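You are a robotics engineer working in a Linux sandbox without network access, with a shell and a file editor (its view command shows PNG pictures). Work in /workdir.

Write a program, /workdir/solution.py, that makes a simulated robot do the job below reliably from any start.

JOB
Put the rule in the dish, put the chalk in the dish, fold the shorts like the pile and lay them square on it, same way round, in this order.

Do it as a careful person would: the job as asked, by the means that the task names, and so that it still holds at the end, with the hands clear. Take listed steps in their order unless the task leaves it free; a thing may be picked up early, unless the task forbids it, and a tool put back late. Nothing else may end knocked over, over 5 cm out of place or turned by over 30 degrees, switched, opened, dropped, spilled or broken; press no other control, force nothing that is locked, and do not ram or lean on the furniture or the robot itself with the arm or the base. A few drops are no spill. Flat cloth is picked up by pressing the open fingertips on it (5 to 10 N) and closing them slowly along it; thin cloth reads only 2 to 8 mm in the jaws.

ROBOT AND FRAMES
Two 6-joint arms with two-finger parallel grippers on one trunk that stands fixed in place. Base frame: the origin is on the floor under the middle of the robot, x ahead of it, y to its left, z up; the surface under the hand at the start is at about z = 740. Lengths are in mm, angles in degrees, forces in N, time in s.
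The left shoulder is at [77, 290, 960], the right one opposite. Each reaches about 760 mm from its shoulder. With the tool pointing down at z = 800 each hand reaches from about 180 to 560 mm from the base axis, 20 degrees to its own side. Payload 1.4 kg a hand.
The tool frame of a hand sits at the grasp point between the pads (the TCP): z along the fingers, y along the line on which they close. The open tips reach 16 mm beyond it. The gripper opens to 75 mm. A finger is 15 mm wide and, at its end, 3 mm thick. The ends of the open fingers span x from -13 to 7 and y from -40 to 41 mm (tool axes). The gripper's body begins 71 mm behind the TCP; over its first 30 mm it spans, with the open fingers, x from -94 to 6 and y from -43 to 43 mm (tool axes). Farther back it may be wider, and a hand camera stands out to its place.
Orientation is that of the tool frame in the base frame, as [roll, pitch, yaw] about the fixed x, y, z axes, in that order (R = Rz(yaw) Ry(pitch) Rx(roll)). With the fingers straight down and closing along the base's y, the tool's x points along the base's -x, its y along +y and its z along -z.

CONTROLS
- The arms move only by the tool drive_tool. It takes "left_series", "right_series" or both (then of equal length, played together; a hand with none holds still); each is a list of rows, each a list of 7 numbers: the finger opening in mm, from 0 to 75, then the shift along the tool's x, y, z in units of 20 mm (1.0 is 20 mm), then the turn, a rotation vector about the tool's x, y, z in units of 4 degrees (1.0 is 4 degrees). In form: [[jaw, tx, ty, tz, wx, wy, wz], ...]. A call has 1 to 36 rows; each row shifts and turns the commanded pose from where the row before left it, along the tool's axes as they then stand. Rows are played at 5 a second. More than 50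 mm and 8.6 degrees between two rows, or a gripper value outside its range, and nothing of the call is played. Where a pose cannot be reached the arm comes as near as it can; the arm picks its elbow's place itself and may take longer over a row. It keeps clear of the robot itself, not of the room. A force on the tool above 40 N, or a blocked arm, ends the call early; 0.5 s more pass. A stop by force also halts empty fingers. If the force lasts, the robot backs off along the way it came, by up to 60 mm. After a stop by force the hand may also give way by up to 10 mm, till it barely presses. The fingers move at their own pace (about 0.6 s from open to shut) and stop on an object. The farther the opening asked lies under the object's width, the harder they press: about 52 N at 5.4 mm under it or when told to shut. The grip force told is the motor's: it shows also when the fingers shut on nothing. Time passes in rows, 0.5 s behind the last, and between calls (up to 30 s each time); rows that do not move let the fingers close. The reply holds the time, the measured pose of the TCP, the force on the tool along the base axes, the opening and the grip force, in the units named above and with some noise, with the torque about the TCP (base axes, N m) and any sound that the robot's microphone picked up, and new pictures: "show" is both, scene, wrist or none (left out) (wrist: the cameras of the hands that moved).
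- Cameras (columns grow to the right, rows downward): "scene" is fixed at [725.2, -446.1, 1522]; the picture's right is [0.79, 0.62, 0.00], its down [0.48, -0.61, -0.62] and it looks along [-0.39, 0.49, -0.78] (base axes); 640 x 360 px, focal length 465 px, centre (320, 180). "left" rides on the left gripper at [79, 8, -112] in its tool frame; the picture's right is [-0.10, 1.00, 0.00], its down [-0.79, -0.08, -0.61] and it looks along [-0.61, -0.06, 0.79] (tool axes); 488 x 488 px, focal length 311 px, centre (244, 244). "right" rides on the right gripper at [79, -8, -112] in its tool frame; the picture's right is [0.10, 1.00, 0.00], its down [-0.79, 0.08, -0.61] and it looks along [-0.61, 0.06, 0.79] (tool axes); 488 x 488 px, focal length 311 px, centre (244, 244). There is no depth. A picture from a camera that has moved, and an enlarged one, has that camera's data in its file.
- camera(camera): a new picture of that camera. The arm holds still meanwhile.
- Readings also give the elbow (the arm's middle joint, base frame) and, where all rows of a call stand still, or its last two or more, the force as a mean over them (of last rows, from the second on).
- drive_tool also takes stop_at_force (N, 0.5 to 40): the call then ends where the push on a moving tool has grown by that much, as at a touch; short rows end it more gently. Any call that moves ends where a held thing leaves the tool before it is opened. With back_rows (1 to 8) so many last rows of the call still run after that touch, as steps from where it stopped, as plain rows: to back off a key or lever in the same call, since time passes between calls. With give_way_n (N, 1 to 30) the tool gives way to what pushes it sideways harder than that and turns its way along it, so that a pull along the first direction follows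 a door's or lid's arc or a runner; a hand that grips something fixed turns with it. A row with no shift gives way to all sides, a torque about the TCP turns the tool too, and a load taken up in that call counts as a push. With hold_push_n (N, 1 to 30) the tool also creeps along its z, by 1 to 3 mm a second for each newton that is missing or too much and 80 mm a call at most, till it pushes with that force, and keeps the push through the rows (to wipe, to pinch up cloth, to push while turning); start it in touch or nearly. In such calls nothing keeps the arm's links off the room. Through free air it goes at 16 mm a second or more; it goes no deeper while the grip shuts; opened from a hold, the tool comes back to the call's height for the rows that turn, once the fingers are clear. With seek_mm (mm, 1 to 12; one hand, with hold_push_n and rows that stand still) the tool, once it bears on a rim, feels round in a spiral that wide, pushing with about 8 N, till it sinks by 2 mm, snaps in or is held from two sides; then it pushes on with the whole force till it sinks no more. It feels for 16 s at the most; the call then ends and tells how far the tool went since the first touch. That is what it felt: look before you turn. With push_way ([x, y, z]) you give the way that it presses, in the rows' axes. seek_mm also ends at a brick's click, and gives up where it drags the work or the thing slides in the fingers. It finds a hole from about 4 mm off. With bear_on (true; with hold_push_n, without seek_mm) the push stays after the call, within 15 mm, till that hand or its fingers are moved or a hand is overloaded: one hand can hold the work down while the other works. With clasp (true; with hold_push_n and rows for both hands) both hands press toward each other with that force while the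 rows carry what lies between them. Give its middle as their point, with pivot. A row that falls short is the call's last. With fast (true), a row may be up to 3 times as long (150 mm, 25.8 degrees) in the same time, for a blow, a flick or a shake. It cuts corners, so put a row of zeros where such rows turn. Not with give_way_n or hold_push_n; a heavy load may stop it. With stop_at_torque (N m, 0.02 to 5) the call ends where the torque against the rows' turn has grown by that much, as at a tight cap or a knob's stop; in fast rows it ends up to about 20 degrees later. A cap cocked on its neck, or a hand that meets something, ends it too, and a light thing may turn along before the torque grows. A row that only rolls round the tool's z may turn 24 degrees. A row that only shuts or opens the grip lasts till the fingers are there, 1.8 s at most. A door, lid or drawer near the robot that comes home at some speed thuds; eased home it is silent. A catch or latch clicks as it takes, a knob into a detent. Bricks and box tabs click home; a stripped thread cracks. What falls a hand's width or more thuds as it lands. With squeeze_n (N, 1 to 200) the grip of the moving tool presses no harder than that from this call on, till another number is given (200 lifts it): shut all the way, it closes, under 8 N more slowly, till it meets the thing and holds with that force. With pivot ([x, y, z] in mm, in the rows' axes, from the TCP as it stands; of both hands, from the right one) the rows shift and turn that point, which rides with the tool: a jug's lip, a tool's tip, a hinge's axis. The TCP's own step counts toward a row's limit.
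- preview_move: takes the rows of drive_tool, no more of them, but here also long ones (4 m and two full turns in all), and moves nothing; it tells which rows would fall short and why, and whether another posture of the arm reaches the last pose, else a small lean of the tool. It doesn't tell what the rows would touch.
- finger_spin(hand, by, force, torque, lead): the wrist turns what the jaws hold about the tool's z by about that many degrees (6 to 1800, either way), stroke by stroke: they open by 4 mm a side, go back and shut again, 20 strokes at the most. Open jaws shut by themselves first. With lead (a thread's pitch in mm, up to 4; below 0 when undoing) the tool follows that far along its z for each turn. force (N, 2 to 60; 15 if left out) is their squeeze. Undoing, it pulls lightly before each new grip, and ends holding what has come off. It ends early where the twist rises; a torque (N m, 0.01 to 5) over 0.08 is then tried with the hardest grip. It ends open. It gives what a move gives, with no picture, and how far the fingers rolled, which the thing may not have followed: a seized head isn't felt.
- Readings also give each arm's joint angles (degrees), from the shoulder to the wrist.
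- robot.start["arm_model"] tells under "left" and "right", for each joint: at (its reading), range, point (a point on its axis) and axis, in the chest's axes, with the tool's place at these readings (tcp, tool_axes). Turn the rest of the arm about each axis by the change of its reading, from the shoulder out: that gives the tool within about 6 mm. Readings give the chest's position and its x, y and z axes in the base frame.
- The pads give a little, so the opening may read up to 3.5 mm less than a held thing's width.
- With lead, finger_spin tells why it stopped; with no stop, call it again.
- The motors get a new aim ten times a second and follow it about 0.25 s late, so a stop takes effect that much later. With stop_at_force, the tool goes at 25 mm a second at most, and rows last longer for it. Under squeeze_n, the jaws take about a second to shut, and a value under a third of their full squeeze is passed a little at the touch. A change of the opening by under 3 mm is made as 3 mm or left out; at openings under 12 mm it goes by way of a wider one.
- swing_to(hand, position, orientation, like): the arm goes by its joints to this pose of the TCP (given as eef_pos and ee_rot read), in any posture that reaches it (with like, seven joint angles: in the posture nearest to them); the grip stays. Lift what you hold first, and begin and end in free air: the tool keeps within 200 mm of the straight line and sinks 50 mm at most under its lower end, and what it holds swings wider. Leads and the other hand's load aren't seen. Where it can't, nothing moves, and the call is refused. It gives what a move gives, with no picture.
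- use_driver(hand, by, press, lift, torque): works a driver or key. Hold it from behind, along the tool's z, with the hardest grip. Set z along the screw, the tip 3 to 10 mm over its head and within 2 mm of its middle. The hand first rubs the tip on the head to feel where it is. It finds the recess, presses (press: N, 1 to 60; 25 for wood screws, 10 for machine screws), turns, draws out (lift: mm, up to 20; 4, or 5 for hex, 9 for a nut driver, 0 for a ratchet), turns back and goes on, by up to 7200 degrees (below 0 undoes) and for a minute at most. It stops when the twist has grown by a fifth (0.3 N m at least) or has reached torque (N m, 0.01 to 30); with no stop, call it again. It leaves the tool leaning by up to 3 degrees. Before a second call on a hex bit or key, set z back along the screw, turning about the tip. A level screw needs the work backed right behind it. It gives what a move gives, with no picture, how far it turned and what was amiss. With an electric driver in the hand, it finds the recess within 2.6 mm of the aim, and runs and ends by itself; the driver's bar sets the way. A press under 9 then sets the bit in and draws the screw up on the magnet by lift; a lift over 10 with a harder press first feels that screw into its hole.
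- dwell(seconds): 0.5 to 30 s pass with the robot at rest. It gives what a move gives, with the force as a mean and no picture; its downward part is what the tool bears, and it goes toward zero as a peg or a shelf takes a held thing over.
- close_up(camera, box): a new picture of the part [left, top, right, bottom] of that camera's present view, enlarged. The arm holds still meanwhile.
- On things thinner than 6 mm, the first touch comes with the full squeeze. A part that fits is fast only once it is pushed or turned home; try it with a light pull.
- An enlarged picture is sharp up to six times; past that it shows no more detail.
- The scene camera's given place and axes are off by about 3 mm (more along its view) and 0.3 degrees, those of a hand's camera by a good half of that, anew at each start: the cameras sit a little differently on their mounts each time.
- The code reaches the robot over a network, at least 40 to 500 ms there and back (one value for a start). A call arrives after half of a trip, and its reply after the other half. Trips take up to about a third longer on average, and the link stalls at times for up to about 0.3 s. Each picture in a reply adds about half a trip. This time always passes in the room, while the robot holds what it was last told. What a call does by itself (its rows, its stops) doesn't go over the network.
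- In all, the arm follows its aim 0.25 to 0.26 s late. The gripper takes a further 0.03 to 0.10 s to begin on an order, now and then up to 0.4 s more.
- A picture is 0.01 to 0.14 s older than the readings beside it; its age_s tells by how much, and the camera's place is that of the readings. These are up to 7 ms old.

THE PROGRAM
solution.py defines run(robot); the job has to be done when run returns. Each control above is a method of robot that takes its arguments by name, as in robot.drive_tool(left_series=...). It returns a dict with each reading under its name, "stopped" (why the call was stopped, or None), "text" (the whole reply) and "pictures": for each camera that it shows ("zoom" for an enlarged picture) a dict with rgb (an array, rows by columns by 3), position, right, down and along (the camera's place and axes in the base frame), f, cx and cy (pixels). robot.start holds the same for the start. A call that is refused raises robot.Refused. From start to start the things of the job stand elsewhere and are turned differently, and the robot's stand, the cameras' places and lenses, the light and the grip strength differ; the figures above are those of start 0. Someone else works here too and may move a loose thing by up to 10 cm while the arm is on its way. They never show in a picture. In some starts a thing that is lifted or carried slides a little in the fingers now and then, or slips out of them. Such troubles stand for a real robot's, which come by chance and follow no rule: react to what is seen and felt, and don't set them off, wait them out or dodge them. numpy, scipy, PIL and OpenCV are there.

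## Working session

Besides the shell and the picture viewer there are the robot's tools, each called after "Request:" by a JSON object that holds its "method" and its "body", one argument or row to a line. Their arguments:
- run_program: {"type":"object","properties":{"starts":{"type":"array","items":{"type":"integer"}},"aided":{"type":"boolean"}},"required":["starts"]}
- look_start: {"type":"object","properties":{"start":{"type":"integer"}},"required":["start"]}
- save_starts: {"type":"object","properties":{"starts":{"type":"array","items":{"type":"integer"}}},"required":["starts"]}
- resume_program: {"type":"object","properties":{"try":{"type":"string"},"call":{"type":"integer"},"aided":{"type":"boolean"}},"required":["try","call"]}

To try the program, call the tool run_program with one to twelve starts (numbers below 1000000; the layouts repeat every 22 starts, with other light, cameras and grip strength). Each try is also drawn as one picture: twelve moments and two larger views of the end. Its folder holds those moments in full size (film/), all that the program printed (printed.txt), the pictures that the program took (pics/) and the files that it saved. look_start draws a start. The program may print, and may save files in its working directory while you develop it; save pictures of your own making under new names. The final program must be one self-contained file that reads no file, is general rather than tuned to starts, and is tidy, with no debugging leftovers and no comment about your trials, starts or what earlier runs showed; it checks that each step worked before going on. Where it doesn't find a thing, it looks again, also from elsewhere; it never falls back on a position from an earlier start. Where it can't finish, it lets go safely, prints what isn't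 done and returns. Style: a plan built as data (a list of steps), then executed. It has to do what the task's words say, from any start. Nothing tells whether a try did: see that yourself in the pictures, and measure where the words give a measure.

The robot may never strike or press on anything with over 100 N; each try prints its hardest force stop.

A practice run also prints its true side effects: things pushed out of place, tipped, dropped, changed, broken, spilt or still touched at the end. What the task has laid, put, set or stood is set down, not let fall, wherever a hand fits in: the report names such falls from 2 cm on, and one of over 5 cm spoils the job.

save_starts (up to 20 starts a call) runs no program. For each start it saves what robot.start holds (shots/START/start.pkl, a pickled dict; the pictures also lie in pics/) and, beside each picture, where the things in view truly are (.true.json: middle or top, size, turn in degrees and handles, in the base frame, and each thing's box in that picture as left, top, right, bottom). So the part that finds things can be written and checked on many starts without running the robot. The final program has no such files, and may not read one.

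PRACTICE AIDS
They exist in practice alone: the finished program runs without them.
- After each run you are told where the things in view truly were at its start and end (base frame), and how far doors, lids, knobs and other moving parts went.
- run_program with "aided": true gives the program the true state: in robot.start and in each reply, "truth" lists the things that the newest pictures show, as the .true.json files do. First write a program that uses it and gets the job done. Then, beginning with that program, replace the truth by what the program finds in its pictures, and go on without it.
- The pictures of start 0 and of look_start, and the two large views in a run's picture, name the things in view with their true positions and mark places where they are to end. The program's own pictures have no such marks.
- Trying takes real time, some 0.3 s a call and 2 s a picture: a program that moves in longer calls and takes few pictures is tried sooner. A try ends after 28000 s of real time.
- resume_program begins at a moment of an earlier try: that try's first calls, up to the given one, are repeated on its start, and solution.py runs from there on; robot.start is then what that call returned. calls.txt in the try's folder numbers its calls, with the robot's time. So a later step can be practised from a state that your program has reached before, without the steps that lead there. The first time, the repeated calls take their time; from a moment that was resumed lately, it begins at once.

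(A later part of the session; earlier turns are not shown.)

View /workdir/view/o.png

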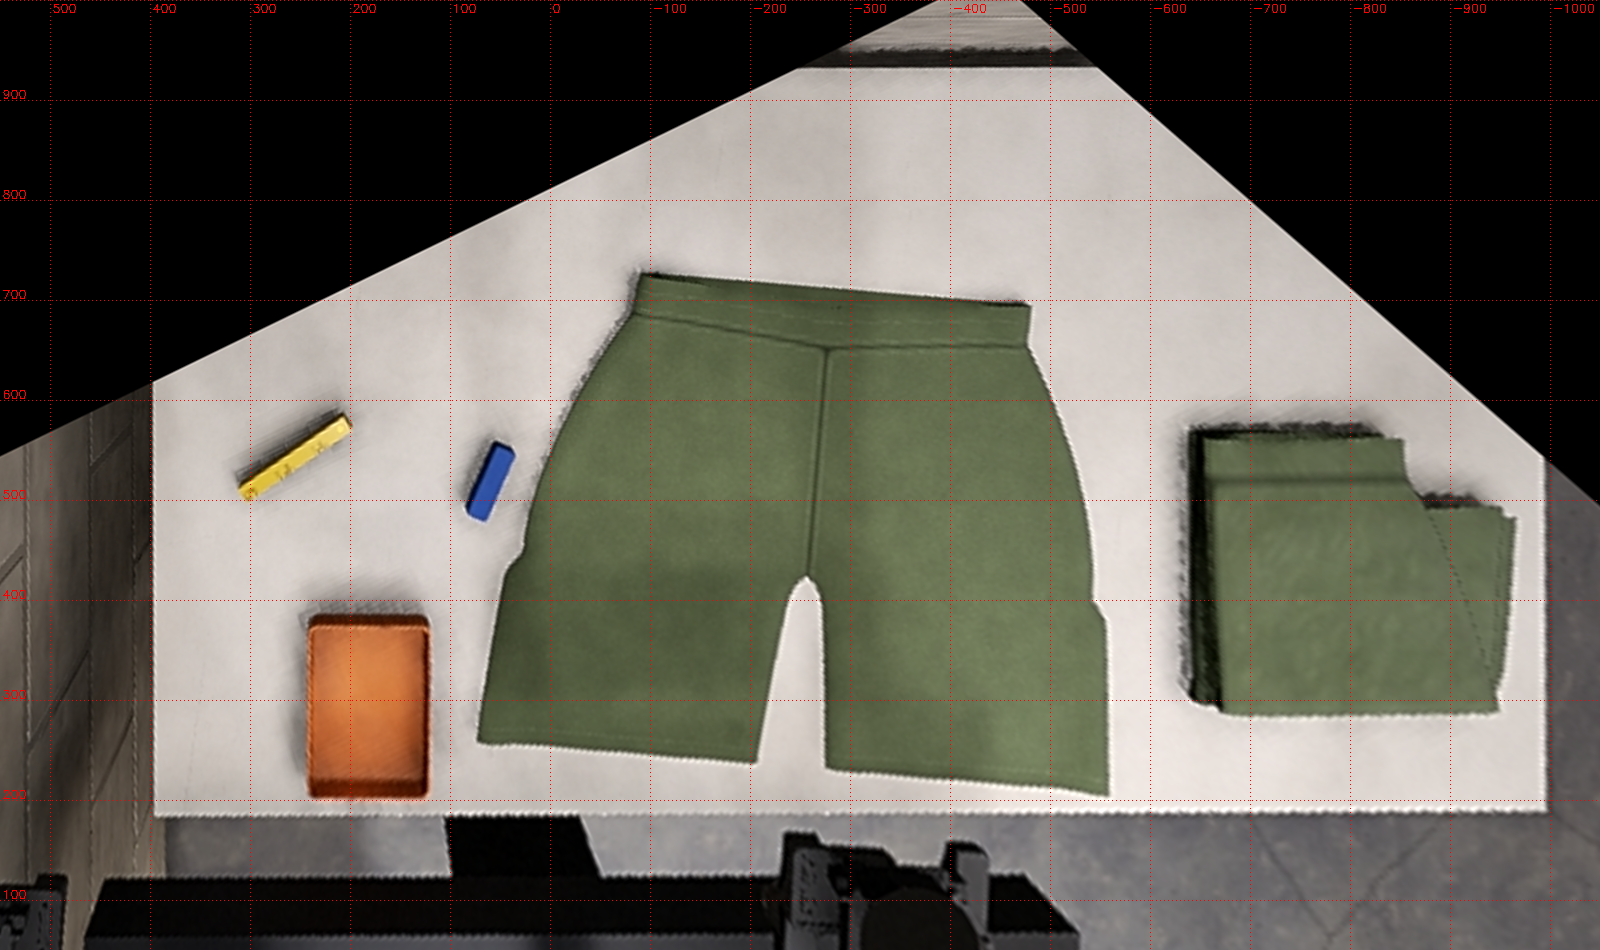

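View /workdir/view/o2.png

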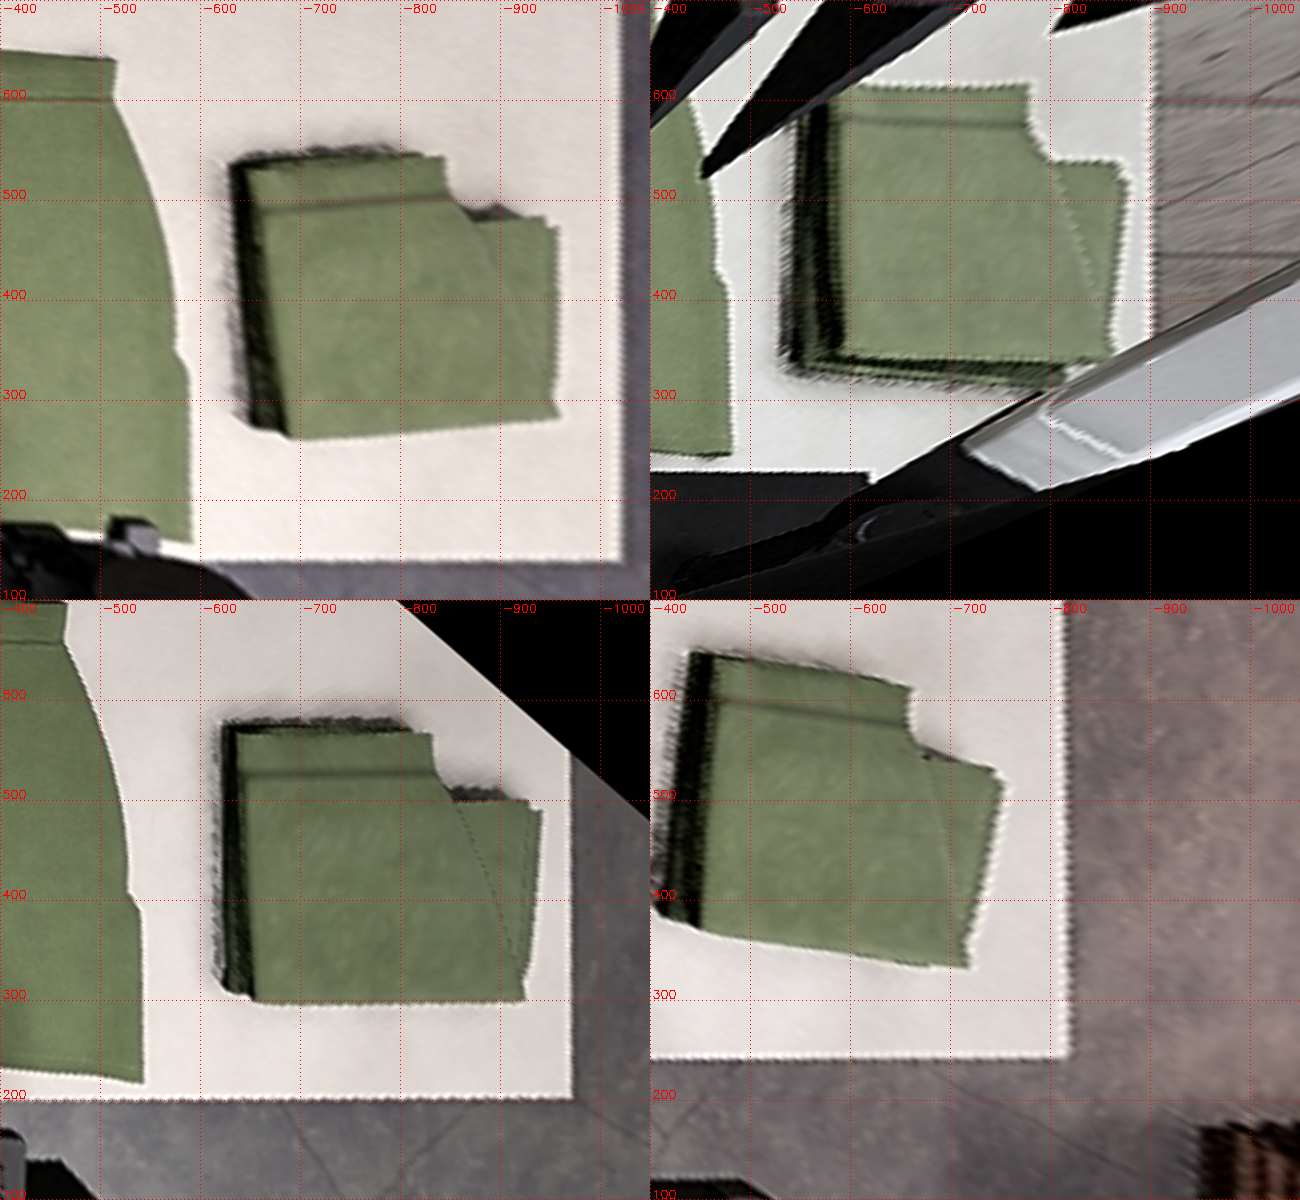

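```bash
cd /workdir; cat > dev/kin.py <<'E'
import numpy as np
from scipy.spatial.transform import Rotation as Rot

def rotv(v):
    return Rot.from_rotvec(v).as_matrix()

def axis_rot(a, t):
    x, y, z = a
    K = np.array([[0, -z, y], [z, 0, -x], [-y, x, 0]])
    return np.eye(3) + np.sin(t) * K + (1 - np.cos(t)) * (K @ K)

class Kin:
    def __init__(self, start, side):
        m = start['arm_model'][side]
        self.idx = [i for i, a in enumerate(m['axis']) if np.linalg.norm(a) > .5]
        c = np.array([0, 0, 960.])
        self.at = np.radians(np.array(m['at'])[self.idx])
        self.axis = np.array([np.array(m['axis'][i]) / np.linalg.norm(m['axis'][i]) for i in self.idx])
        self.point = np.array([m['point'][i] for i in self.idx]) + c
        self.lim = np.radians(np.array(m['range'])[self.idx])
        self.p0 = np.array(m['tcp']) + c
        u, _, vt = np.linalg.svd(np.array(m['tool_axes']).T)
        self.R0 = u @ vt
    def fk(self, q, jac=False):
        R = np.eye(3); t = np.zeros(3); A = []; P = []
        for a, p, d in zip(self.axis, self.point, q - self.at):
            A.append(R @ a); P.append(R @ p + t)
            Ri = axis_rot(a, d)
            t = t + R @ (p - Ri @ p); R = R @ Ri
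        pos = R @ self.p0 + t; Rt = R @ self.R0
        if not jac: return pos, Rt
        A = np.array(A); P = np.array(P)
        return pos, Rt, np.vstack([np.cross(A, pos - P).T, A.T]), P
    def ik(self, p, R, q=None, margin=0., iters=60):
        q = (self.at if q is None else q).copy()
        lo, hi = self.lim[:, 0] + np.radians(margin), self.lim[:, 1] - np.radians(margin)
        W = np.array([1, 1, 1, 200, 200, 200.])
        for _ in range(iters):
            pp, RR, J, _ = self.fk(q, True)
            e = np.r_[p - pp, Rot.from_matrix(R @ RR.T).as_rotvec()] * W
            if np.linalg.norm(e) < .05: break
            J = J * W[:, None]
            dq = np.linalg.solve(J.T @ J + 100 * np.eye(6), J.T @ e)
            dq *= min(1, .4 / (np.abs(dq).max() + 1e-9))
            q = np.clip(q + dq, lo, hi)
        return q, np.linalg.norm(e)

DOWN = np.diag([-1., 1, -1])
def tool_R(yaw=0., lean=0., az=0.):
    """fingers down, turned by yaw about z; then tips leaned toward azimuth az"""
    a = np.radians(az)
    return rotv(np.radians(lean) * np.array([np.sin(a), -np.cos(a), 0])) @ rotv([0, 0, np.radians(yaw)]) @ DOWN
E
python3 -c "
import sys; sys.path.insert(0,'dev')
from kin import *
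import pickle
d=pickle.load(open('shots/15/start.pkl','rb'))
k=Kin(d,'right')
print(tool_R(0,30,0))
for z in (755,800,900,1000,1100,1200,1280):
  for roll in (0,90):
    out=[]
    for lean in (0,15,30,45,60,75,90):
        ok=[]
        q=None
        for r in range(100,800,10):
            qq,e=k.ik(np.array([60+r,-300,z]),tool_R(roll,lean,0),q,margin=1)
            if e<1: ok.append(r); q=qq
        out.append((lean,ok[0],ok[-1]) if ok else (lean,None))
    print(z,roll,out)
"
```

```text
[[-0.8660254  0.         0.5      ]
 [ 0.         1.         0.       ]
 [-0.5        0.        -0.8660254]]
755 0 [(0, 100, 490), (15, 120, 550), (30, 190, 610), (45, 250, 670), (60, 330, 720), (75, 470, 740), (90, 590, 750)]
755 90 [(0, 100, 530), (15, 160, 590), (30, 230, 650), (45, 270, 700), (60, 100, 730), (75, 100, 160), (90, 100, 730)]
800 0 [(0, 100, 480), (15, 100, 550), (30, 160, 610), (45, 240, 670), (60, 300, 720), (75, 430, 750), (90, 570, 760)]
800 90 [(0, 100, 520), (15, 120, 590), (30, 210, 650), (45, 280, 700), (60, 100, 740), (75, 100, 750), (90, 100, 750)]
900 0 [(0, 100, 450), (15, 100, 520), (30, 100, 590), (45, 120, 650), (60, 180, 710), (75, 320, 750), (90, 470, 770)]
900 90 [(0, 100, 490), (15, 100, 560), (30, 100, 630), (45, 100, 690), (60, 100, 740), (75, 100, 760), (90, 100, 770)]
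1000 0 [(0, 100, 340), (15, 100, 460), (30, 100, 540), (45, 100, 610), (60, 120, 680), (75, 200, 730), (90, 290, 770)]
1000 90 [(0, 140, 390), (15, 100, 510), (30, 110, 590), (45, 130, 660), (60, 150, 710), (75, 160, 750), (90, 340, 770)]
1100 0 [(0, None), (15, None), (30, 130, 450), (45, 100, 540), (60, 100, 620), (75, 100, 690), (90, 190, 740)]
1100 90 [(0, None), (15, 290, 330), (30, 160, 510), (45, 150, 600), (60, 160, 670), (75, 170, 720), (90, 190, 750)]
1200 0 [(0, None), (15, None), (30, None), (45, 180, 420), (60, 100, 530), (75, 100, 620), (90, 100, 690)]
1200 90 [(0, None), (15, None), (30, None), (45, 190, 500), (60, 170, 590), (75, 100, 670), (90, 170, 710)]
1280 0 [(0, None), (15, None), (30, None), (45, None), (60, 180, 400), (75, 100, 530), (90, 100, 620)]
1280 90 [(0, None), (15, None), (30, None), (45, None), (60, 190, 490), (75, 180, 590), (90, 170, 660)]
```

```bash
cd /workdir; cat > dev/lib.py <<'E'
import pickle, time
from PIL import Image
class Log:
    def __init__(self, robot):
        self.robot = robot; self.start = robot.start; self.Refused = robot.Refused
        self.calls = [('start', {}, robot.start)]; self.last = robot.start
    def __getattr__(self, name):
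        f = getattr(self.robot, name)
        def call(**kw):
            t = time.time()
            r = f(**kw)
            r['real'] = time.time() - t
            self.calls.append((name, kw, r))
            if 'left_eef_pos' in r or 'right_eef_pos' in r: self.last = r
            return r
        return call
    def save(self):
        pickle.dump(self.calls, open('log.pkl', 'wb'))

def rpy_R(r):
    return Rot.from_euler('xyz', r, degrees=True).as_matrix()

def rows_between(p0, R0, p1, R1, jaw, step=25., turn=6.):
    rv = Rot.from_matrix(R0.T @ R1).as_rotvec()
    n = max(1, int(np.ceil(max(np.linalg.norm(p1 - p0) / step, np.degrees(np.linalg.norm(rv)) / turn))))
    rows = []; R = R0
    for i in range(n):
        rows.append([jaw, *(R.T @ (p1 - p0) / n / 20), *(np.degrees(rv) / n / 4)])
        R = R @ rotv(rv / n)
    return [[float(v) for v in r] for r in rows]
E
cat > dev/e1.py <<'E'
def run(robot):
    robot = Log(robot)
    try: body(robot)
    finally: robot.save()

def show(r, side='right'):
    print(round(r['real'],1), r['clock'], r[side+'_eef_pos'], r[side+'_ee_rot'], r[side+'_ft_force'], r[side+'_gripper_width'], r[side+'_grasp_force'], r['stopped'])

def body(robot):
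    s = robot.start
    p = np.array(s['right_eef_pos']); R = rpy_R(s['right_ee_rot'])
    def go(p1, R1, jaw=75, step=25, hold=0, **kw):
        nonlocal p, R
        p1 = np.array(p1, float)
        rows = rows_between(p, R, p1, R1, jaw, step) + [[jaw,0,0,0,0,0,0]]*hold
        r = robot.drive_tool(right_series=rows, **kw)
        p, R = p1, R1
        print('goal', p1, end=' '); show(r)
        return r
    r = robot.close_up(camera='scene', box=[10, 45, 170, 165]); print(r['text'], r['real'], list(r))
    r = go([330,-560,1000], tool_R(-45), show='both'); print(r['text'])
    for i in range(3): go(p, R)
    go([300,-620,950], tool_R(-50), show='wrist')
    r = robot.preview_move(right_series=[[75,-30,0,0,0,0,0]]); print(r)
    go([280,-500,850], tool_R(0), show='wrist')
    go([280,-500,790], tool_R(0))
    r = go([280,-500,740], tool_R(0), step=5, stop_at_force=5); print(r['text'])
    r = robot.drive_tool(right_series=[[75,0,0,0,0,0,0]]*3, hold_push_n=7, show='both'); show(r); print(r['text'])
    r = robot.drive_tool(right_series=[[float(j),0,0,0,0,0,0] for j in np.linspace(75,0,16)]+[[0,0,0,0,0,0,0]]*2, hold_push_n=7, show='both'); show(r); print(r['text'])
    r = robot.drive_tool(right_series=[[0,0,0,-0.5,0,0,0]]*5, show='both'); show(r); print(r['text'])
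    r = robot.close_up(camera='scene', box=[110, 40, 290, 175])
    r = robot.drive_tool(right_series=[[0,0,0,-1,0,0,0]]*5, show='both'); show(r); print(r['text'])
    r = robot.close_up(camera='scene', box=[110, 40, 290, 175])
    r = robot.drive_tool(right_series=[[0,0,0,1,0,0,0]]*5, show='both'); show(r)
    r = robot.drive_tool(right_series=[[75,0,0,0,0,0,0]]*5+[[75,0,0,-1,0,0,0]]*8, show='both'); show(r)
E
cat dev/kin.py dev/lib.py dev/e1.py > solution.py
```

```text
(no output)
```

Request:
{"method": "run_program", "body": {
  "starts": [15],
  "aided": true
}}

```text
start 15: the program ran to its end; ended at 34 s after 18 calls; force stops 0; side effects: none; picture: runs/005_start15/film.png
truly, at the start (base frame, mm): rule middle [545.0, 255.0, 751.0], turned 124.0 degrees; crew dish top [301.0, 183.0, 744.0], turned -90.0 degrees; chalk middle [520.0, 63.0, 751.0], turned -24.0 degrees; work shorts middle [468.0, -260.0, 743.0], its own corners (two of the hem, then the upper outer ends) [[259.0, 77.0, 746.0], [203.0, -555.0, 746.0], [691.0, -479.0, 747.0], [725.0, -87.0, 751.0]], the middle of its top edge [709.0, -281.0, 742.0], 100% lying open; dish middle [301.0, 183.0, 754.0], turned -90.0 degrees
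truly, at the end (base frame, mm): rule middle [545.0, 255.0, 751.0], turned 124.0 degrees; crew dish top [301.0, 183.0, 744.0], turned -90.0 degrees; chalk middle [520.0, 63.0, 751.0], turned -24.0 degrees; work shorts middle [440.0, -287.0, 746.0], its own corners (two of the hem, then the upper outer ends) [[262.0, 69.0, 745.0], [236.0, -497.0, 741.0], [635.0, -522.0, 745.0], [700.0, -133.0, 750.0]], the middle of its top edge [669.0, -326.0, 742.0], 90% lying open; dish middle [301.0, 183.0, 754.0], turned -90.0 degrees; folded shorts middle [430.0, -796.0, 764.0], turned -89.0 degrees; folded shorts middle [410.0, -799.0, 748.0], turned -91.0 degrees
.02, 0.0]
left_gripper_width: 75.0
left_grasp_force: 0.1
left_joint angles: [-32.8, 4.8, 0.0, 101.4, 74.3, 90.4, -32.4]
left_elbow: [95.0, 322.9, 1223.0]
right_eef_pos: [273.7, -481.8, 757.7]
right_ee_rot: [-178.9, -0.7, -177.6]
right_ft_force: [-2.0, 1.3, 11.0]
right_mean force: [-0.15, 0.66, 9.48]
right_moment: [0.0, -0.06, -0.01]
right_gripper_width: 8.9
right_grasp_force: 38.3
right_joint angles: [-34.3, 29.6, 0.0, 123.8, 26.6, 91.3, -36.6]
right_elbow: [184.0, -385.1, 1190.2]
right joints allow a turn about the tool's z of: [160.0, -80.0]
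chest position: [0.1, -0.1, 960.0]
chest axes: [[1.0, 0.0, 0.0001], [0.0, 1.0, -0.0002], [-0.0001, 0.0002, 1.0]]
7.7 25.6 [276.9, -479.5, 801.3] [-179.5, 0.4, -177.6] [0.7, 0.5, -3.8] 7.0 27.1 None
clock: 25.6
left_eef_pos: [260.7, 459.0, 972.8]
left_ee_rot: [179.9, -0.6, -179.5]
left_ft_force: [-0.1, -0.3, 0.3]
left_moment: [0.04, 0.01, -0.04]
left_gripper_width: 75.0
left_grasp_force: 0.2
left_joint angles: [-32.8, 4.8, 0.0, 101.4, 74.3, 90.4, -32.4]
left_elbow: [95.0, 322.9, 1223.0]
right_eef_pos: [276.9, -479.5, 801.3]
right_ee_rot: [-179.5, 0.4, -177.6]
right_ft_force: [0.7, 0.5, -3.8]
right_moment: [-0.05, -0.04, -0.05]
right_gripper_width: 7.0
right_grasp_force: 27.1
right_joint angles: [-34.2, 22.3, 0.0, 121.5, 35.5, 90.1, -36.6]
right_elbow: [159.1, -368.1, 1204.0]
right joints allow a turn about the tool's z of: [160.0, -80.0]
chest position: [0.2, -0.2, 960.0]
chest axes: [[1.0, 0.0, 0.0], [0.0, 1.0, 0.0], [0.0, 0.0, 1.0]]
7.5 27.8 [278.7, -479.1, 901.3] [-179.4, 1.1, -177.7] [1.2, 0.1, -3.8] 7.0 26.9 None
clock: 27.8
left_eef_pos: [260.7, 459.0, 972.8]
left_ee_rot: [179.9, -0.6, -179.5]
left_ft_force: [0.2, 0.3, -0.4]
left_moment: [0.01, 0.0, 0.01]
left_gripper_width: 75.0
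left_grasp_force: 0.0
left_joint angles: [-32.8, 4.8, 0.0, 101.4, 74.3, 90.4, -32.4]
left_elbow: [95.0, 322.9, 1223.0]
right_eef_pos: [278.7, -479.1, 901.3]
right_ee_rot: [-179.4, 1.1, -177.7]
right_ft_force: [1.2, 0.1, -3.8]
right_moment: [-0.05, 0.0, -0.04]
right_gripper_width: 7.0
right_grasp_force: 26.9
right_joint angles: [-34.2, 11.2, 0.0, 110.3, 57.3, 89.8, -36.4]
right_elbow: [119.1, -340.0, 1219.1]
right joints allow a turn about the tool's z of: [160.0, -80.0]
chest position: [0.2, -0.2, 960.0]
chest axes: [[1.0, 0.0, 0.0], [0.0, 1.0, 0.0], [0.0, 0.0, 1.0]]
8.2 30.0 [272.5, -474.6, 805.5] [179.5, -0.4, -177.5] [-1.0, -0.2, 1.5] 6.9 26.3 None
13.5 33.9 [278.6, -478.8, 961.5] [-179.3, 1.3, -177.8] [1.4, 0.2, -1.8] 75.0 0.0 None
```

```bash
cd /workdir; cd runs/005_start15; ls . pics film; cat calls.txt; grep -v '^left\|^chest' printed.txt | cut -c1-900 | head -90
```

```text
.:
calls.txt
film
film.png
log.pkl
pics
printed.txt
solution.py

film:
00_0s.png
01_4s.png
02_12s.png
03_12s.png
04_17s.png
05_24s.png
06_26s.png
07_28s.png
08_30s.png
09_30s.png
10_34s.png
11_34s.png

pics:
000_left.json
000_left.png
000_right.json
000_right.png
000_scene.json
000_scene.png
001_zoom.json
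001_zoom.png
002_right.json
002_right.png
002_scene.json
002_scene.png
006_right.json
006_right.png
008_right.json
008_right.png
012_right.json
012_right.png
012_scene.json
012_scene.png
013_right.json
013_right.png
013_scene.json
013_scene.png
014_right.json
014_right.png
014_scene.json
014_scene.png
015_zoom.json
015_zoom.png
016_right.json
016_right.png
016_scene.json
016_scene.png
017_zoom.json
017_zoom.png
018_right.json
018_right.png
018_scene.json
018_scene.png
019_right.json
019_right.png
019_scene.json
019_scene.png
1 0.1 s close_up
2 4.5 s drive_tool
3 5.6 s drive_tool
4 6.5 s drive_tool
5 7.4 s drive_tool
6 9.1 s drive_tool
7 9.4 s preview_move
8 11.9 s drive_tool
9 13.3 s drive_tool
10 15.8 s drive_tool
11 17.0 s drive_tool
12 23.7 s drive_tool
13 25.6 s drive_tool
14 26.0 s close_up
15 27.8 s drive_tool
16 28.2 s close_up
17 30.0 s drive_tool
18 33.9 s drive_tool
3.00 times; it has an f, cx and cy of its own 0.5446369647979736 ['stopped', 'text', '3.00 times; it has an f, cx and cy of its own', 'truth', 'pictures', 'real']
goal [ 330. -560. 1000.] 3.4 4.5 [329.7, -537.4, 1000.1] [-179.9, 1.1, 137.0] [-4.9, 4.1, -3.0] 75.0 0.0 None
clock: 4.5
right_eef_pos: [329.7, -537.4, 1000.1]
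right_ee_rot: [-179.9, 1.1, 137.0]
right_ft_force: [-4.9, 4.1, -3.0]
right_moment: [-0.07, -0.01, -0.08]
right_gripper_width: 75.0
right_grasp_force: 0.0
right_joint angles: [-41.4, 29.9, 0.0, 61.9, 87.1, 90.2, 1.5]
right_elbow: [174.1, -399.8, 1189.0]
right hand out of reach, approached as far as the arm can: row 18 (row 18: joint 4 at its end (1 is at the shoulder); short by 24.0 mm and 3.0 degrees)
right joints allow a turn about the tool's z of: [120.0, -120.0]
goal [ 330. -560. 1000.] 0.7 5.6 [329.4, -537.3, 999.8] [-179.9, 0.9, 137.0] [-4.6, 4.0, -2.2] 75.0 0.0 None
goal [ 330. -560. 1000.] 0.4 6.5 [329.5, -537.3, 999.8] [-179.9, 0.9, 137.0] [-5.1, 4.3, -2.3] 75.0 0.0 None
goal [ 330. -560. 1000.] 0.4 7.4 [329.5, -537.3, 999.8] [-179.9, 0.9, 137.0] [-3.5, 3.6, -3.2] 75.0 0.2 None
goal [ 300. -620.  950.] 1.1 9.1 [299.0, -596.0, 951.1] [-179.7, 0.3, 131.8] [-0.7, 0.2, 1.8] 75.0 0.0 None
{'stopped': None, 'text': 'right hand would fall short: row 1 (row 1: joint 4 at its end (1 is at the shoulder); short by 561.0 mm and 0.0 degrees; no clear posture reaches the last pose from here)', 'right hand would fall short': 'row 1 (row 1: joint 4 at its end (1 is at the shoulder); short by 561.0 mm and 0.0 degrees; no clear posture reaches the last pose from here)', 'truth': [{'name': 'rule', 'centre': [545.0, 255.0, 751.0], 'size': [125.0, 16.0, 22.0], 'yaw': 124.0, 'tilt': 0, 'foot_top_z': [740.0, 762.0]}, {'name': 'crew dish', 'top': [301.0, 183.0, 744.0], 'size': [114.0, 164.0], 'yaw': -90.0}, {'name': 'chalk', 'centre': [520.0, 63.0, 751.0], 'size': [75.0, 22.0, 22.0], 'yaw': -24.0, 'tilt': 0, 'foot_top_z': [740.0, 762.0]}, {'name': 'work shorts', 'centre': [468.0, -260.0, 743.0], 'corners': [[691.0, -479.0, 747.0], [725.0, -87.0, 751.0], [259.0, 77.0, 746.0], [203.0, -555.0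,
goal [ 280. -500.  850.] 1.6 11.9 [270.8, -475.4, 848.7] [179.5, -0.7, -178.5] [2.9, -1.7, -0.1] 75.0 0.0 None
goal [ 280. -500.  790.] 0.7 13.3 [273.0, -477.4, 790.4] [179.7, -0.5, -177.9] [0.1, 0.3, 2.1] 75.0 0.0 None
goal [ 280. -500.  740.] 4.3 15.8 [273.1, -479.1, 759.3] [-179.7, -0.7, -177.8] [-0.8, 1.4, 2.7] 74.9 0.0 stopped in row 9 (right hand): the force on the tool changed by as much as was asked; the commanded pose now lies on the row's line, as far along as the tool got
clock: 15.8
right_eef_pos: [273.1, -479.1, 759.3]
right_ee_rot: [-179.7, -0.7, -177.8]
right_ft_force: [-0.8, 1.4, 2.7]
right_moment: [-0.15, -0.03, 0.01]
right_gripper_width: 74.9
right_grasp_force: 0.0
right_joint angles: [-34.3, 29.4, 0.0, 123.7, 27.4, 90.7, -36.5]
right_elbow: [183.9, -384.0, 1189.9]
right joints allow a turn about the tool's z of: [160.0, -80.0]
stopped in row 9 (right hand): the force on the tool changed by as much as was asked; the commanded pose now lies on the row's line, as far along as the tool got
6.0 17.0 [272.8, -479.1, 758.0] [-179.6, -0.5, -177.8] [-0.2, 2.0, 11.3] 74.8 0.0 None
clock: 17.0
right_eef_pos: [272.8, -479.1, 758.0]
right_ee_rot: [-179.6, -0.5, -177.8]
right_ft_force: [-0.2, 2.0, 11.3]
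right_mean force: [1.87, 1.14, 7.58]
right_moment: [-0.26, 0.01, -0.02]
right_gripper_width: 74.8
right_grasp_force: 0.0
right_joint angles: [-34.3, 29.4, 0.0, 124.0, 26.8, 90.6, -36.5]
right_elbow: [183.9, -384.0, 1189.9]
right joints allow a turn about the tool's z of: [160.0, -80.0]
28.5 23.7 [273.7, -481.8, 757.7] [-178.9, -0.7, -177.6] [-2.0, 1.3, 11.0] 8.9 38.3 None
clock: 23.7
right_eef_pos: [273.7, -481.8, 757.7]
right_ee_rot: [-178.9, -0.7, -177.6]
right_ft_force: [-2.0, 1.3, 11.0]
right_mean force: [-0.15, 0.66, 9.48]
right_moment: [0.0, -0.06, -0.01]
right_gripper_width: 8.9
right_grasp_force: 38.3
right_joint angles: [-34.3, 29.6, 0.0, 123.8, 26.6, 91.3, -36.6]
right_elbow: [184.0, -385.1, 1190.2]
right joints allow a turn about the tool's z of: [160.0, -80.0]
7.7 25.6 [276.9, -479.5, 801.3] [-179.5, 0.4, -177.6] [0.7, 0.5, -3.8] 7.0 27.1 None
clock: 25.6
right_eef_pos: [276.9, -479.5, 801.3]
right_ee_rot: [-179.5, 0.4, -177.6]
right_ft_force: [0.7, 0.5, -3.8]
right_moment: [-0.05, -0.04, -0.05]
right_gripper_width: 7.0
right_grasp_force: 27.1
right_joint angles: [-34.2, 22.3, 0.0, 121.5, 35.5, 90.1, -36.6]
right_elbow: [159.1, -368.1, 1204.0]
right joints allow a turn about the tool's z of: [160.0, -80.0]
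7.5 27.8 [278.7, -479.1, 901.3] [-179.4, 1.1, -177.7] [1.2, 0.1, -3.8] 7.0 26.9 None
clock: 27.8
right_eef_pos: [278.7, -479.1, 901.3]
right_ee_rot: [-179.4, 1.1, -177.7]
right_ft_force: [1.2, 0.1, -3.8]
right_moment: [-0.05, 0.0, -0.04]
right_gripper_width: 7.0
right_grasp_force: 26.9
right_joint angles: [-34.2, 11.2, 0.0, 110.3, 57.3, 89.8, -36.4]
right_elbow: [119.1, -340.0, 1219.1]
right joints allow a turn about the tool's z of: [160.0, -80.0]
8.2 30.0 [272.5, -474.6, 805.5] [179.5, -0.4, -177.5] [-1.0, -0.2, 1.5] 6.9 26.3 None
13.5 33.9 [278.6, -478.8, 961.5] [-179.3, 1.3, -177.8] [1.4, 0.2, -1.8] 75.0 0.0 None
```

View /workdir/runs/005_start15/film.png

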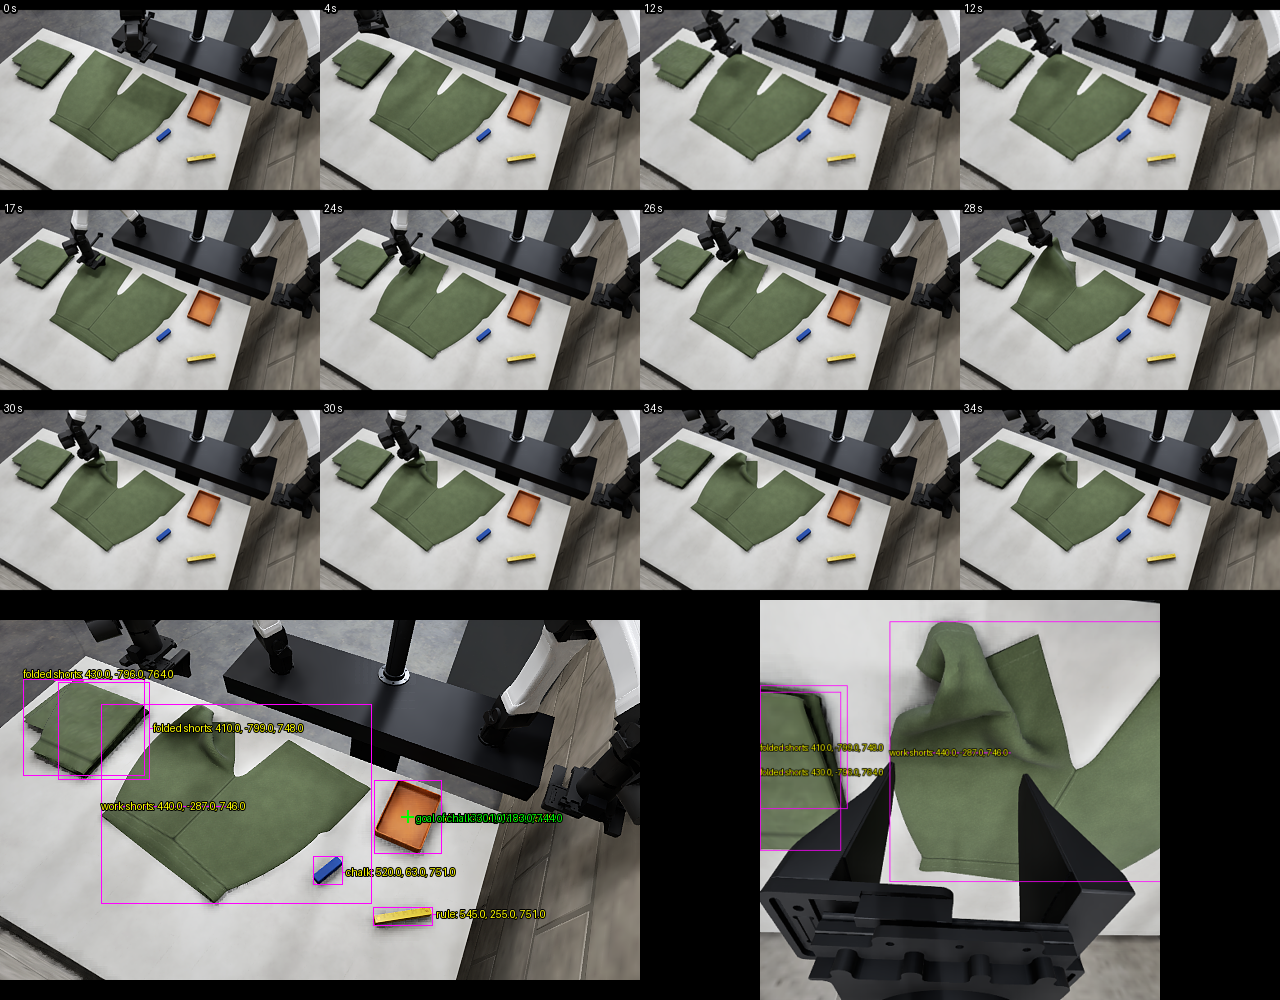

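```bash
cd /workdir; cat > dev/sheet.py <<'E'
import sys, glob, os
from PIL import Image, ImageDraw
def sheet(files, out='view/s.png', cols=3, w=640):
    ims=[]
    for f in files:
        im=Image.open(f).convert('RGB'); im=im.resize((w,int(im.height*w/im.width)),Image.LANCZOS)
        ImageDraw.Draw(im).text((4,4),os.path.basename(f),fill=(255,0,0),font_size=16); ims.append(im)
    rows=[ims[i:i+cols] for i in range(0,len(ims),cols)]
    H=sum(max(i.height for i in r) for r in rows)
    W=Image.new('RGB',(w*cols,H)); y=0
    for r in rows:
        for k,i in enumerate(r): W.paste(i,(k*w,y))
        y+=max(i.height for i in r)
    W.save(out)
if __name__=='__main__':
    sheet(sys.argv[3:],cols=int(sys.argv[1]),w=int(sys.argv[2]))
E
cd runs/005_start15/pics; P=$PWD; cd /workdir; python3 dev/sheet.py 3 560 $P/{001_zoom,002_right,006_right,012_right,013_right,014_right,015_zoom,017_zoom,016_right}.png
python3 -c "
import pickle
L=pickle.load(open('runs/005_start15/log.pkl','rb'))
for i in (2,6,14,16):
    print(i,[t for t in L[i][2]['truth'] if 'shorts' in t['name']])
print(L[1][2]['pictures']['zoom']['rgb'].shape, L[7][2]['text'])
"
```

```text
2 [{'name': 'work shorts', 'centre': [468.0, -260.0, 743.0], 'corners': [[691.0, -479.0, 747.0], [725.0, -87.0, 751.0], [259.0, 77.0, 746.0], [203.0, -555.0, 746.0]], 'top_z': 758.0, 'own_corners': [[259.0, 77.0, 746.0], [203.0, -555.0, 746.0], [691.0, -479.0, 747.0], [725.0, -87.0, 751.0]], 'lies_open': 1.0, 'neck': [709.0, -281.0, 742.0]}, {'name': 'folded shorts', 'centre': [430.0, -796.0, 764.0], 'size': [317.0, 278.0, 16.0], 'yaw': -89.0, 'tilt': 0, 'foot_top_z': [756.0, 772.0]}, {'name': 'folded shorts', 'centre': [410.0, -799.0, 748.0], 'size': [317.0, 278.0, 16.0], 'yaw': -91.0, 'tilt': 0, 'foot_top_z': [737.0, 758.0]}]
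6 [{'name': 'work shorts', 'centre': [468.0, -260.0, 743.0], 'corners': [[691.0, -479.0, 747.0], [725.0, -87.0, 751.0], [259.0, 77.0, 746.0], [203.0, -555.0, 746.0]], 'top_z': 758.0, 'own_corners': [[259.0, 77.0, 746.0], [203.0, -555.0, 746.0], [691.0, -479.0, 747.0], [725.0, -87.0, 751.0]], 'lies_open': 1.0, 'neck': [709.0, -281.0, 742.0]}, {'name': 'folded shorts', 'centre': [430.0, -796.0, 764.0], 'size': [317.0, 278.0, 16.0], 'yaw': -89.0, 'tilt': 0, 'foot_top_z': [756.0, 772.0]}, {'name': 'folded shorts', 'centre': [410.0, -799.0, 748.0], 'size': [317.0, 278.0, 16.0], 'yaw': -91.0, 'tilt': 0, 'foot_top_z': [737.0, 758.0]}]
14 [{'name': 'work shorts', 'centre': [463.0, -265.0, 746.0], 'corners': [[684.0, -484.0, 745.0], [717.0, -93.0, 750.0], [261.0, 75.0, 745.0], [209.0, -502.0, 741.0]], 'top_z': 804.0, 'own_corners': [[261.0, 75.0, 745.0], [209.0, -502.0, 741.0], [684.0, -484.0, 745.0], [717.0, -93.0, 750.0]], 'lies_open': 0.96, 'neck': [702.0, -287.0, 742.0]}, {'name': 'folded shorts', 'centre': [410.0, -799.0, 748.0], 'size': [317.0, 278.0, 16.0], 'yaw': -91.0, 'tilt': 0, 'foot_top_z': [737.0, 758.0]}, {'name': 'folded shorts', 'centre': [430.0, -796.0, 764.0], 'size': [317.0, 278.0, 16.0], 'yaw': -89.0, 'tilt': 0, 'foot_top_z': [756.0, 772.0]}]
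16 [{'name': 'work shorts', 'centre': [442.0, -287.0, 761.0], 'corners': [[635.0, -522.0, 745.0], [700.0, -133.0, 750.0], [262.0, 69.0, 745.0], [225.0, -498.0, 873.0]], 'top_z': 902.0, 'own_corners': [[262.0, 69.0, 745.0], [227.0, -494.0, 816.0], [635.0, -522.0, 745.0], [700.0, -133.0, 750.0]], 'lies_open': 0.87, 'neck': [669.0, -326.0, 742.0]}, {'name': 'folded shorts', 'centre': [410.0, -799.0, 748.0], 'size': [317.0, 278.0, 16.0], 'yaw': -91.0, 'tilt': 0, 'foot_top_z': [737.0, 758.0]}, {'name': 'folded shorts', 'centre': [430.0, -796.0, 764.0], 'size': [317.0, 278.0, 16.0], 'yaw': -89.0, 'tilt': 0, 'foot_top_z': [756.0, 772.0]}]
(360, 640, 3) right hand would fall short: row 1 (row 1: joint 4 at its end (1 is at the shoulder); short by 561.0 mm and 0.0 degrees; no clear posture reaches the last pose from here)
```

View /workdir/view/s.png

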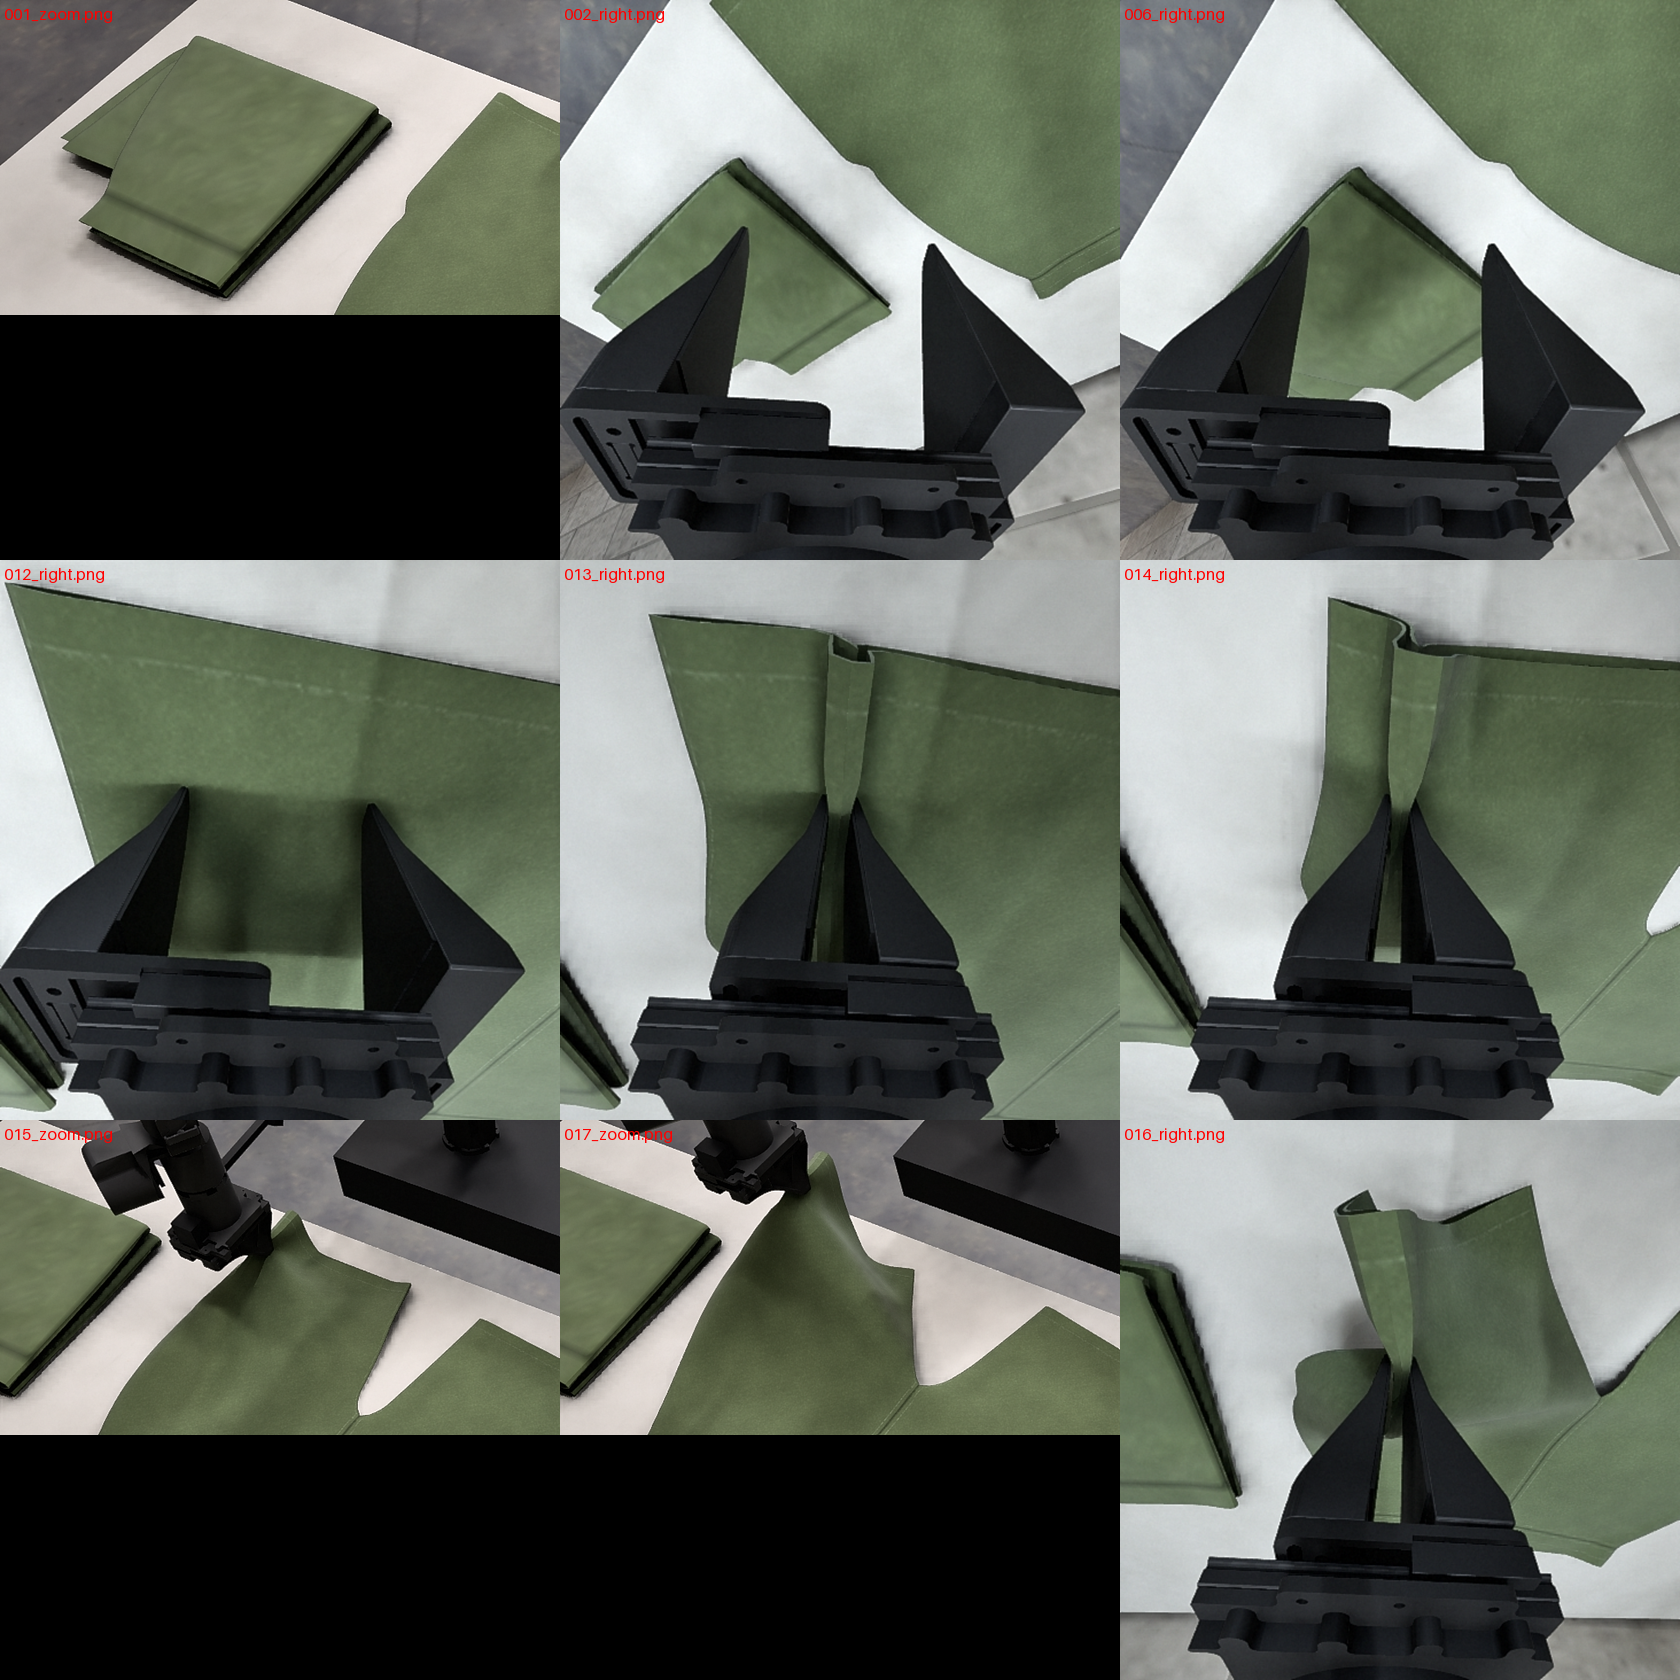

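```bash
cd /workdir; which gcc g++ cc clang; python3 -c "import numba" ; cat >> dev/lib.py <<'E'

def rows_of(poses, p0, R0):
    """poses: list of (p, R, jaw)"""
    rows = []
    for p, R, jaw in poses:
        rows.append([float(jaw), *map(float, R0.T @ (p - p0) / 20), *map(float, np.degrees(Rot.from_matrix(R0.T @ R).as_rotvec()) / 4)])
        p0, R0 = p, R
    return rows

class Arm:
    def __init__(self, robot, side):
        self.robot, self.side = robot, side
        self.kin = Kin(robot.start, side)
        self.read(robot.start); self.reset(); self.jaw = float(np.clip(round(robot.start[side + '_gripper_width']), 0, 75))
        if self.jaw < 30: self.jaw = 0.
    def read(self, r):
        s = self.side
        self.mp = np.array(r[s + '_eef_pos']); self.mR = rpy_R(r[s + '_ee_rot'])
        self.mq = np.radians(np.array(r[s + '_joint angles'])[self.kin.idx]); self.width = r[s + '_gripper_width']
    def reset(self):
        self.p, self.R, self.q = self.mp.copy(), self.mR.copy(), self.mq.copy()
    def joint_path(self, p, R, step=35., turn=7., jaw=None):
        q1, e = self.kin.ik(np.array(p, float), R, self.q, margin=1.5)
        if e > 1: print('unreachable', self.side, p, round(e, 1))
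        for n in range(1, 200):
            P = [self.kin.fk(self.q + (q1 - self.q) * t) for t in np.linspace(0, 1, n + 1)]
            if all(np.linalg.norm(b[0] - a[0]) <= step and Rot.from_matrix(a[1].T @ b[1]).magnitude() <= np.radians(turn) for a, b in zip(P, P[1:])): break
        return [(p, R, self.jaw if jaw is None else jaw) for p, R in P[1:]]
    def line(self, p, R=None, step=25., turn=6., jaw=None, frm=None):
        p0, R0 = (self.p, self.R) if frm is None else frm[:2]
        p = np.array(p, float); R = R0 if R is None else R
        rv = Rot.from_matrix(R0.T @ R).as_rotvec()
        n = max(1, int(np.ceil(max(np.linalg.norm(p - p0) / step, np.degrees(np.linalg.norm(rv)) / turn))))
        return [(p0 + (p - p0) * t, R0 @ rotv(rv * t), self.jaw if jaw is None else jaw) for t in np.linspace(0, 1, n + 1)[1:]]

def play(robot, arms, paths, **kw):
    """paths: dict side -> list of poses"""
    n = max(len(p) for p in paths.values())
    paths = {s: p + [p[-1]] * (n - len(p)) for s, p in paths.items()}
    show = kw.pop('show', None)
    for i in range(0, n, 36):
        args = {s + '_series': rows_of(p[i:i + 36], arms[s].p, arms[s].R) for s, p in paths.items()}
        if show and i + 36 >= n: args['show'] = show
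        r = robot.drive_tool(**args, **kw)
        short = 'out of reach' in r['text']
        for s, a in arms.items():
            a.read(r)
            if s in paths:
                a.p, a.R, a.jaw = paths[s][i:i + 36][-1]
                a.q = a.kin.ik(a.p, a.R, a.mq)[0]
                r[s + '_cmd'] = (a.p, a.R, a.q)
                if r['stopped'] or short or 'hold_push_n' in kw: a.reset()
        if short or r['stopped']:
            print('  !', [l for l in r['text'].split('\n') if 'reach' in l or 'stop' in l])
        if r['stopped']: break
    return r
E
cat > dev/e2.py <<'E'
def run(robot):
    robot = Log(robot)
    try: body(robot)
    finally: robot.save()

def body(robot):
    arms = {s: Arm(robot, s) for s in ('left', 'right')}
    L, R = arms['left'], arms['right']
    views = [
        (([260, 330, 980], 0, 0, 0), ([300, -300, 990], 0, 0, 0)),
        (([330, 200, 950], -20, 0, 0), ([250, -600, 970], -50, 0, 0)),
        (([420, 200, 900], 40, 0, 0), ([330, -640, 900], 0, 0, 0)),
        (([300, 100, 900], -70, 0, 0), ([500, -400, 950], 70, 15, -10)),
        (([480, 150, 950], 0, 20, -20), ([480, -300, 950], -90, 10, 0)),
        (([260, 330, 980], 0, 0, 0), ([620, -200, 830], 10, 40, 10)),
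    ]
    for l, r_ in views:
        r = play(robot, arms, {'left': L.joint_path(l[0], tool_R(*l[1:])), 'right': R.joint_path(r_[0], tool_R(*r_[1:]))})
        r = play(robot, arms, {'left': L.line(L.p), 'right': R.line(R.p)}, show='both')
    robot.close_up(camera='scene', box=[0, 0, 320, 180])
    robot.close_up(camera='scene', box=[320, 0, 640, 180])
    robot.close_up(camera='scene', box=[0, 180, 320, 360])
    robot.close_up(camera='scene', box=[320, 180, 640, 360])
E
cat dev/kin.py dev/lib.py dev/e2.py > solution.py
```

```text
which: no gcc in (/usr/local/sbin:/usr/local/bin:/usr/sbin:/usr/bin:/sbin:/bin)
which: no g++ in (/usr/local/sbin:/usr/local/bin:/usr/sbin:/usr/bin:/sbin:/bin)
which: no cc in (/usr/local/sbin:/usr/local/bin:/usr/sbin:/usr/bin:/sbin:/bin)
which: no clang in (/usr/local/sbin:/usr/local/bin:/usr/sbin:/usr/bin:/sbin:/bin)
Traceback (most recent call last):
  File "<string>", line 1, in <module>
    import numba
ModuleNotFoundError: No module named 'numba'
```

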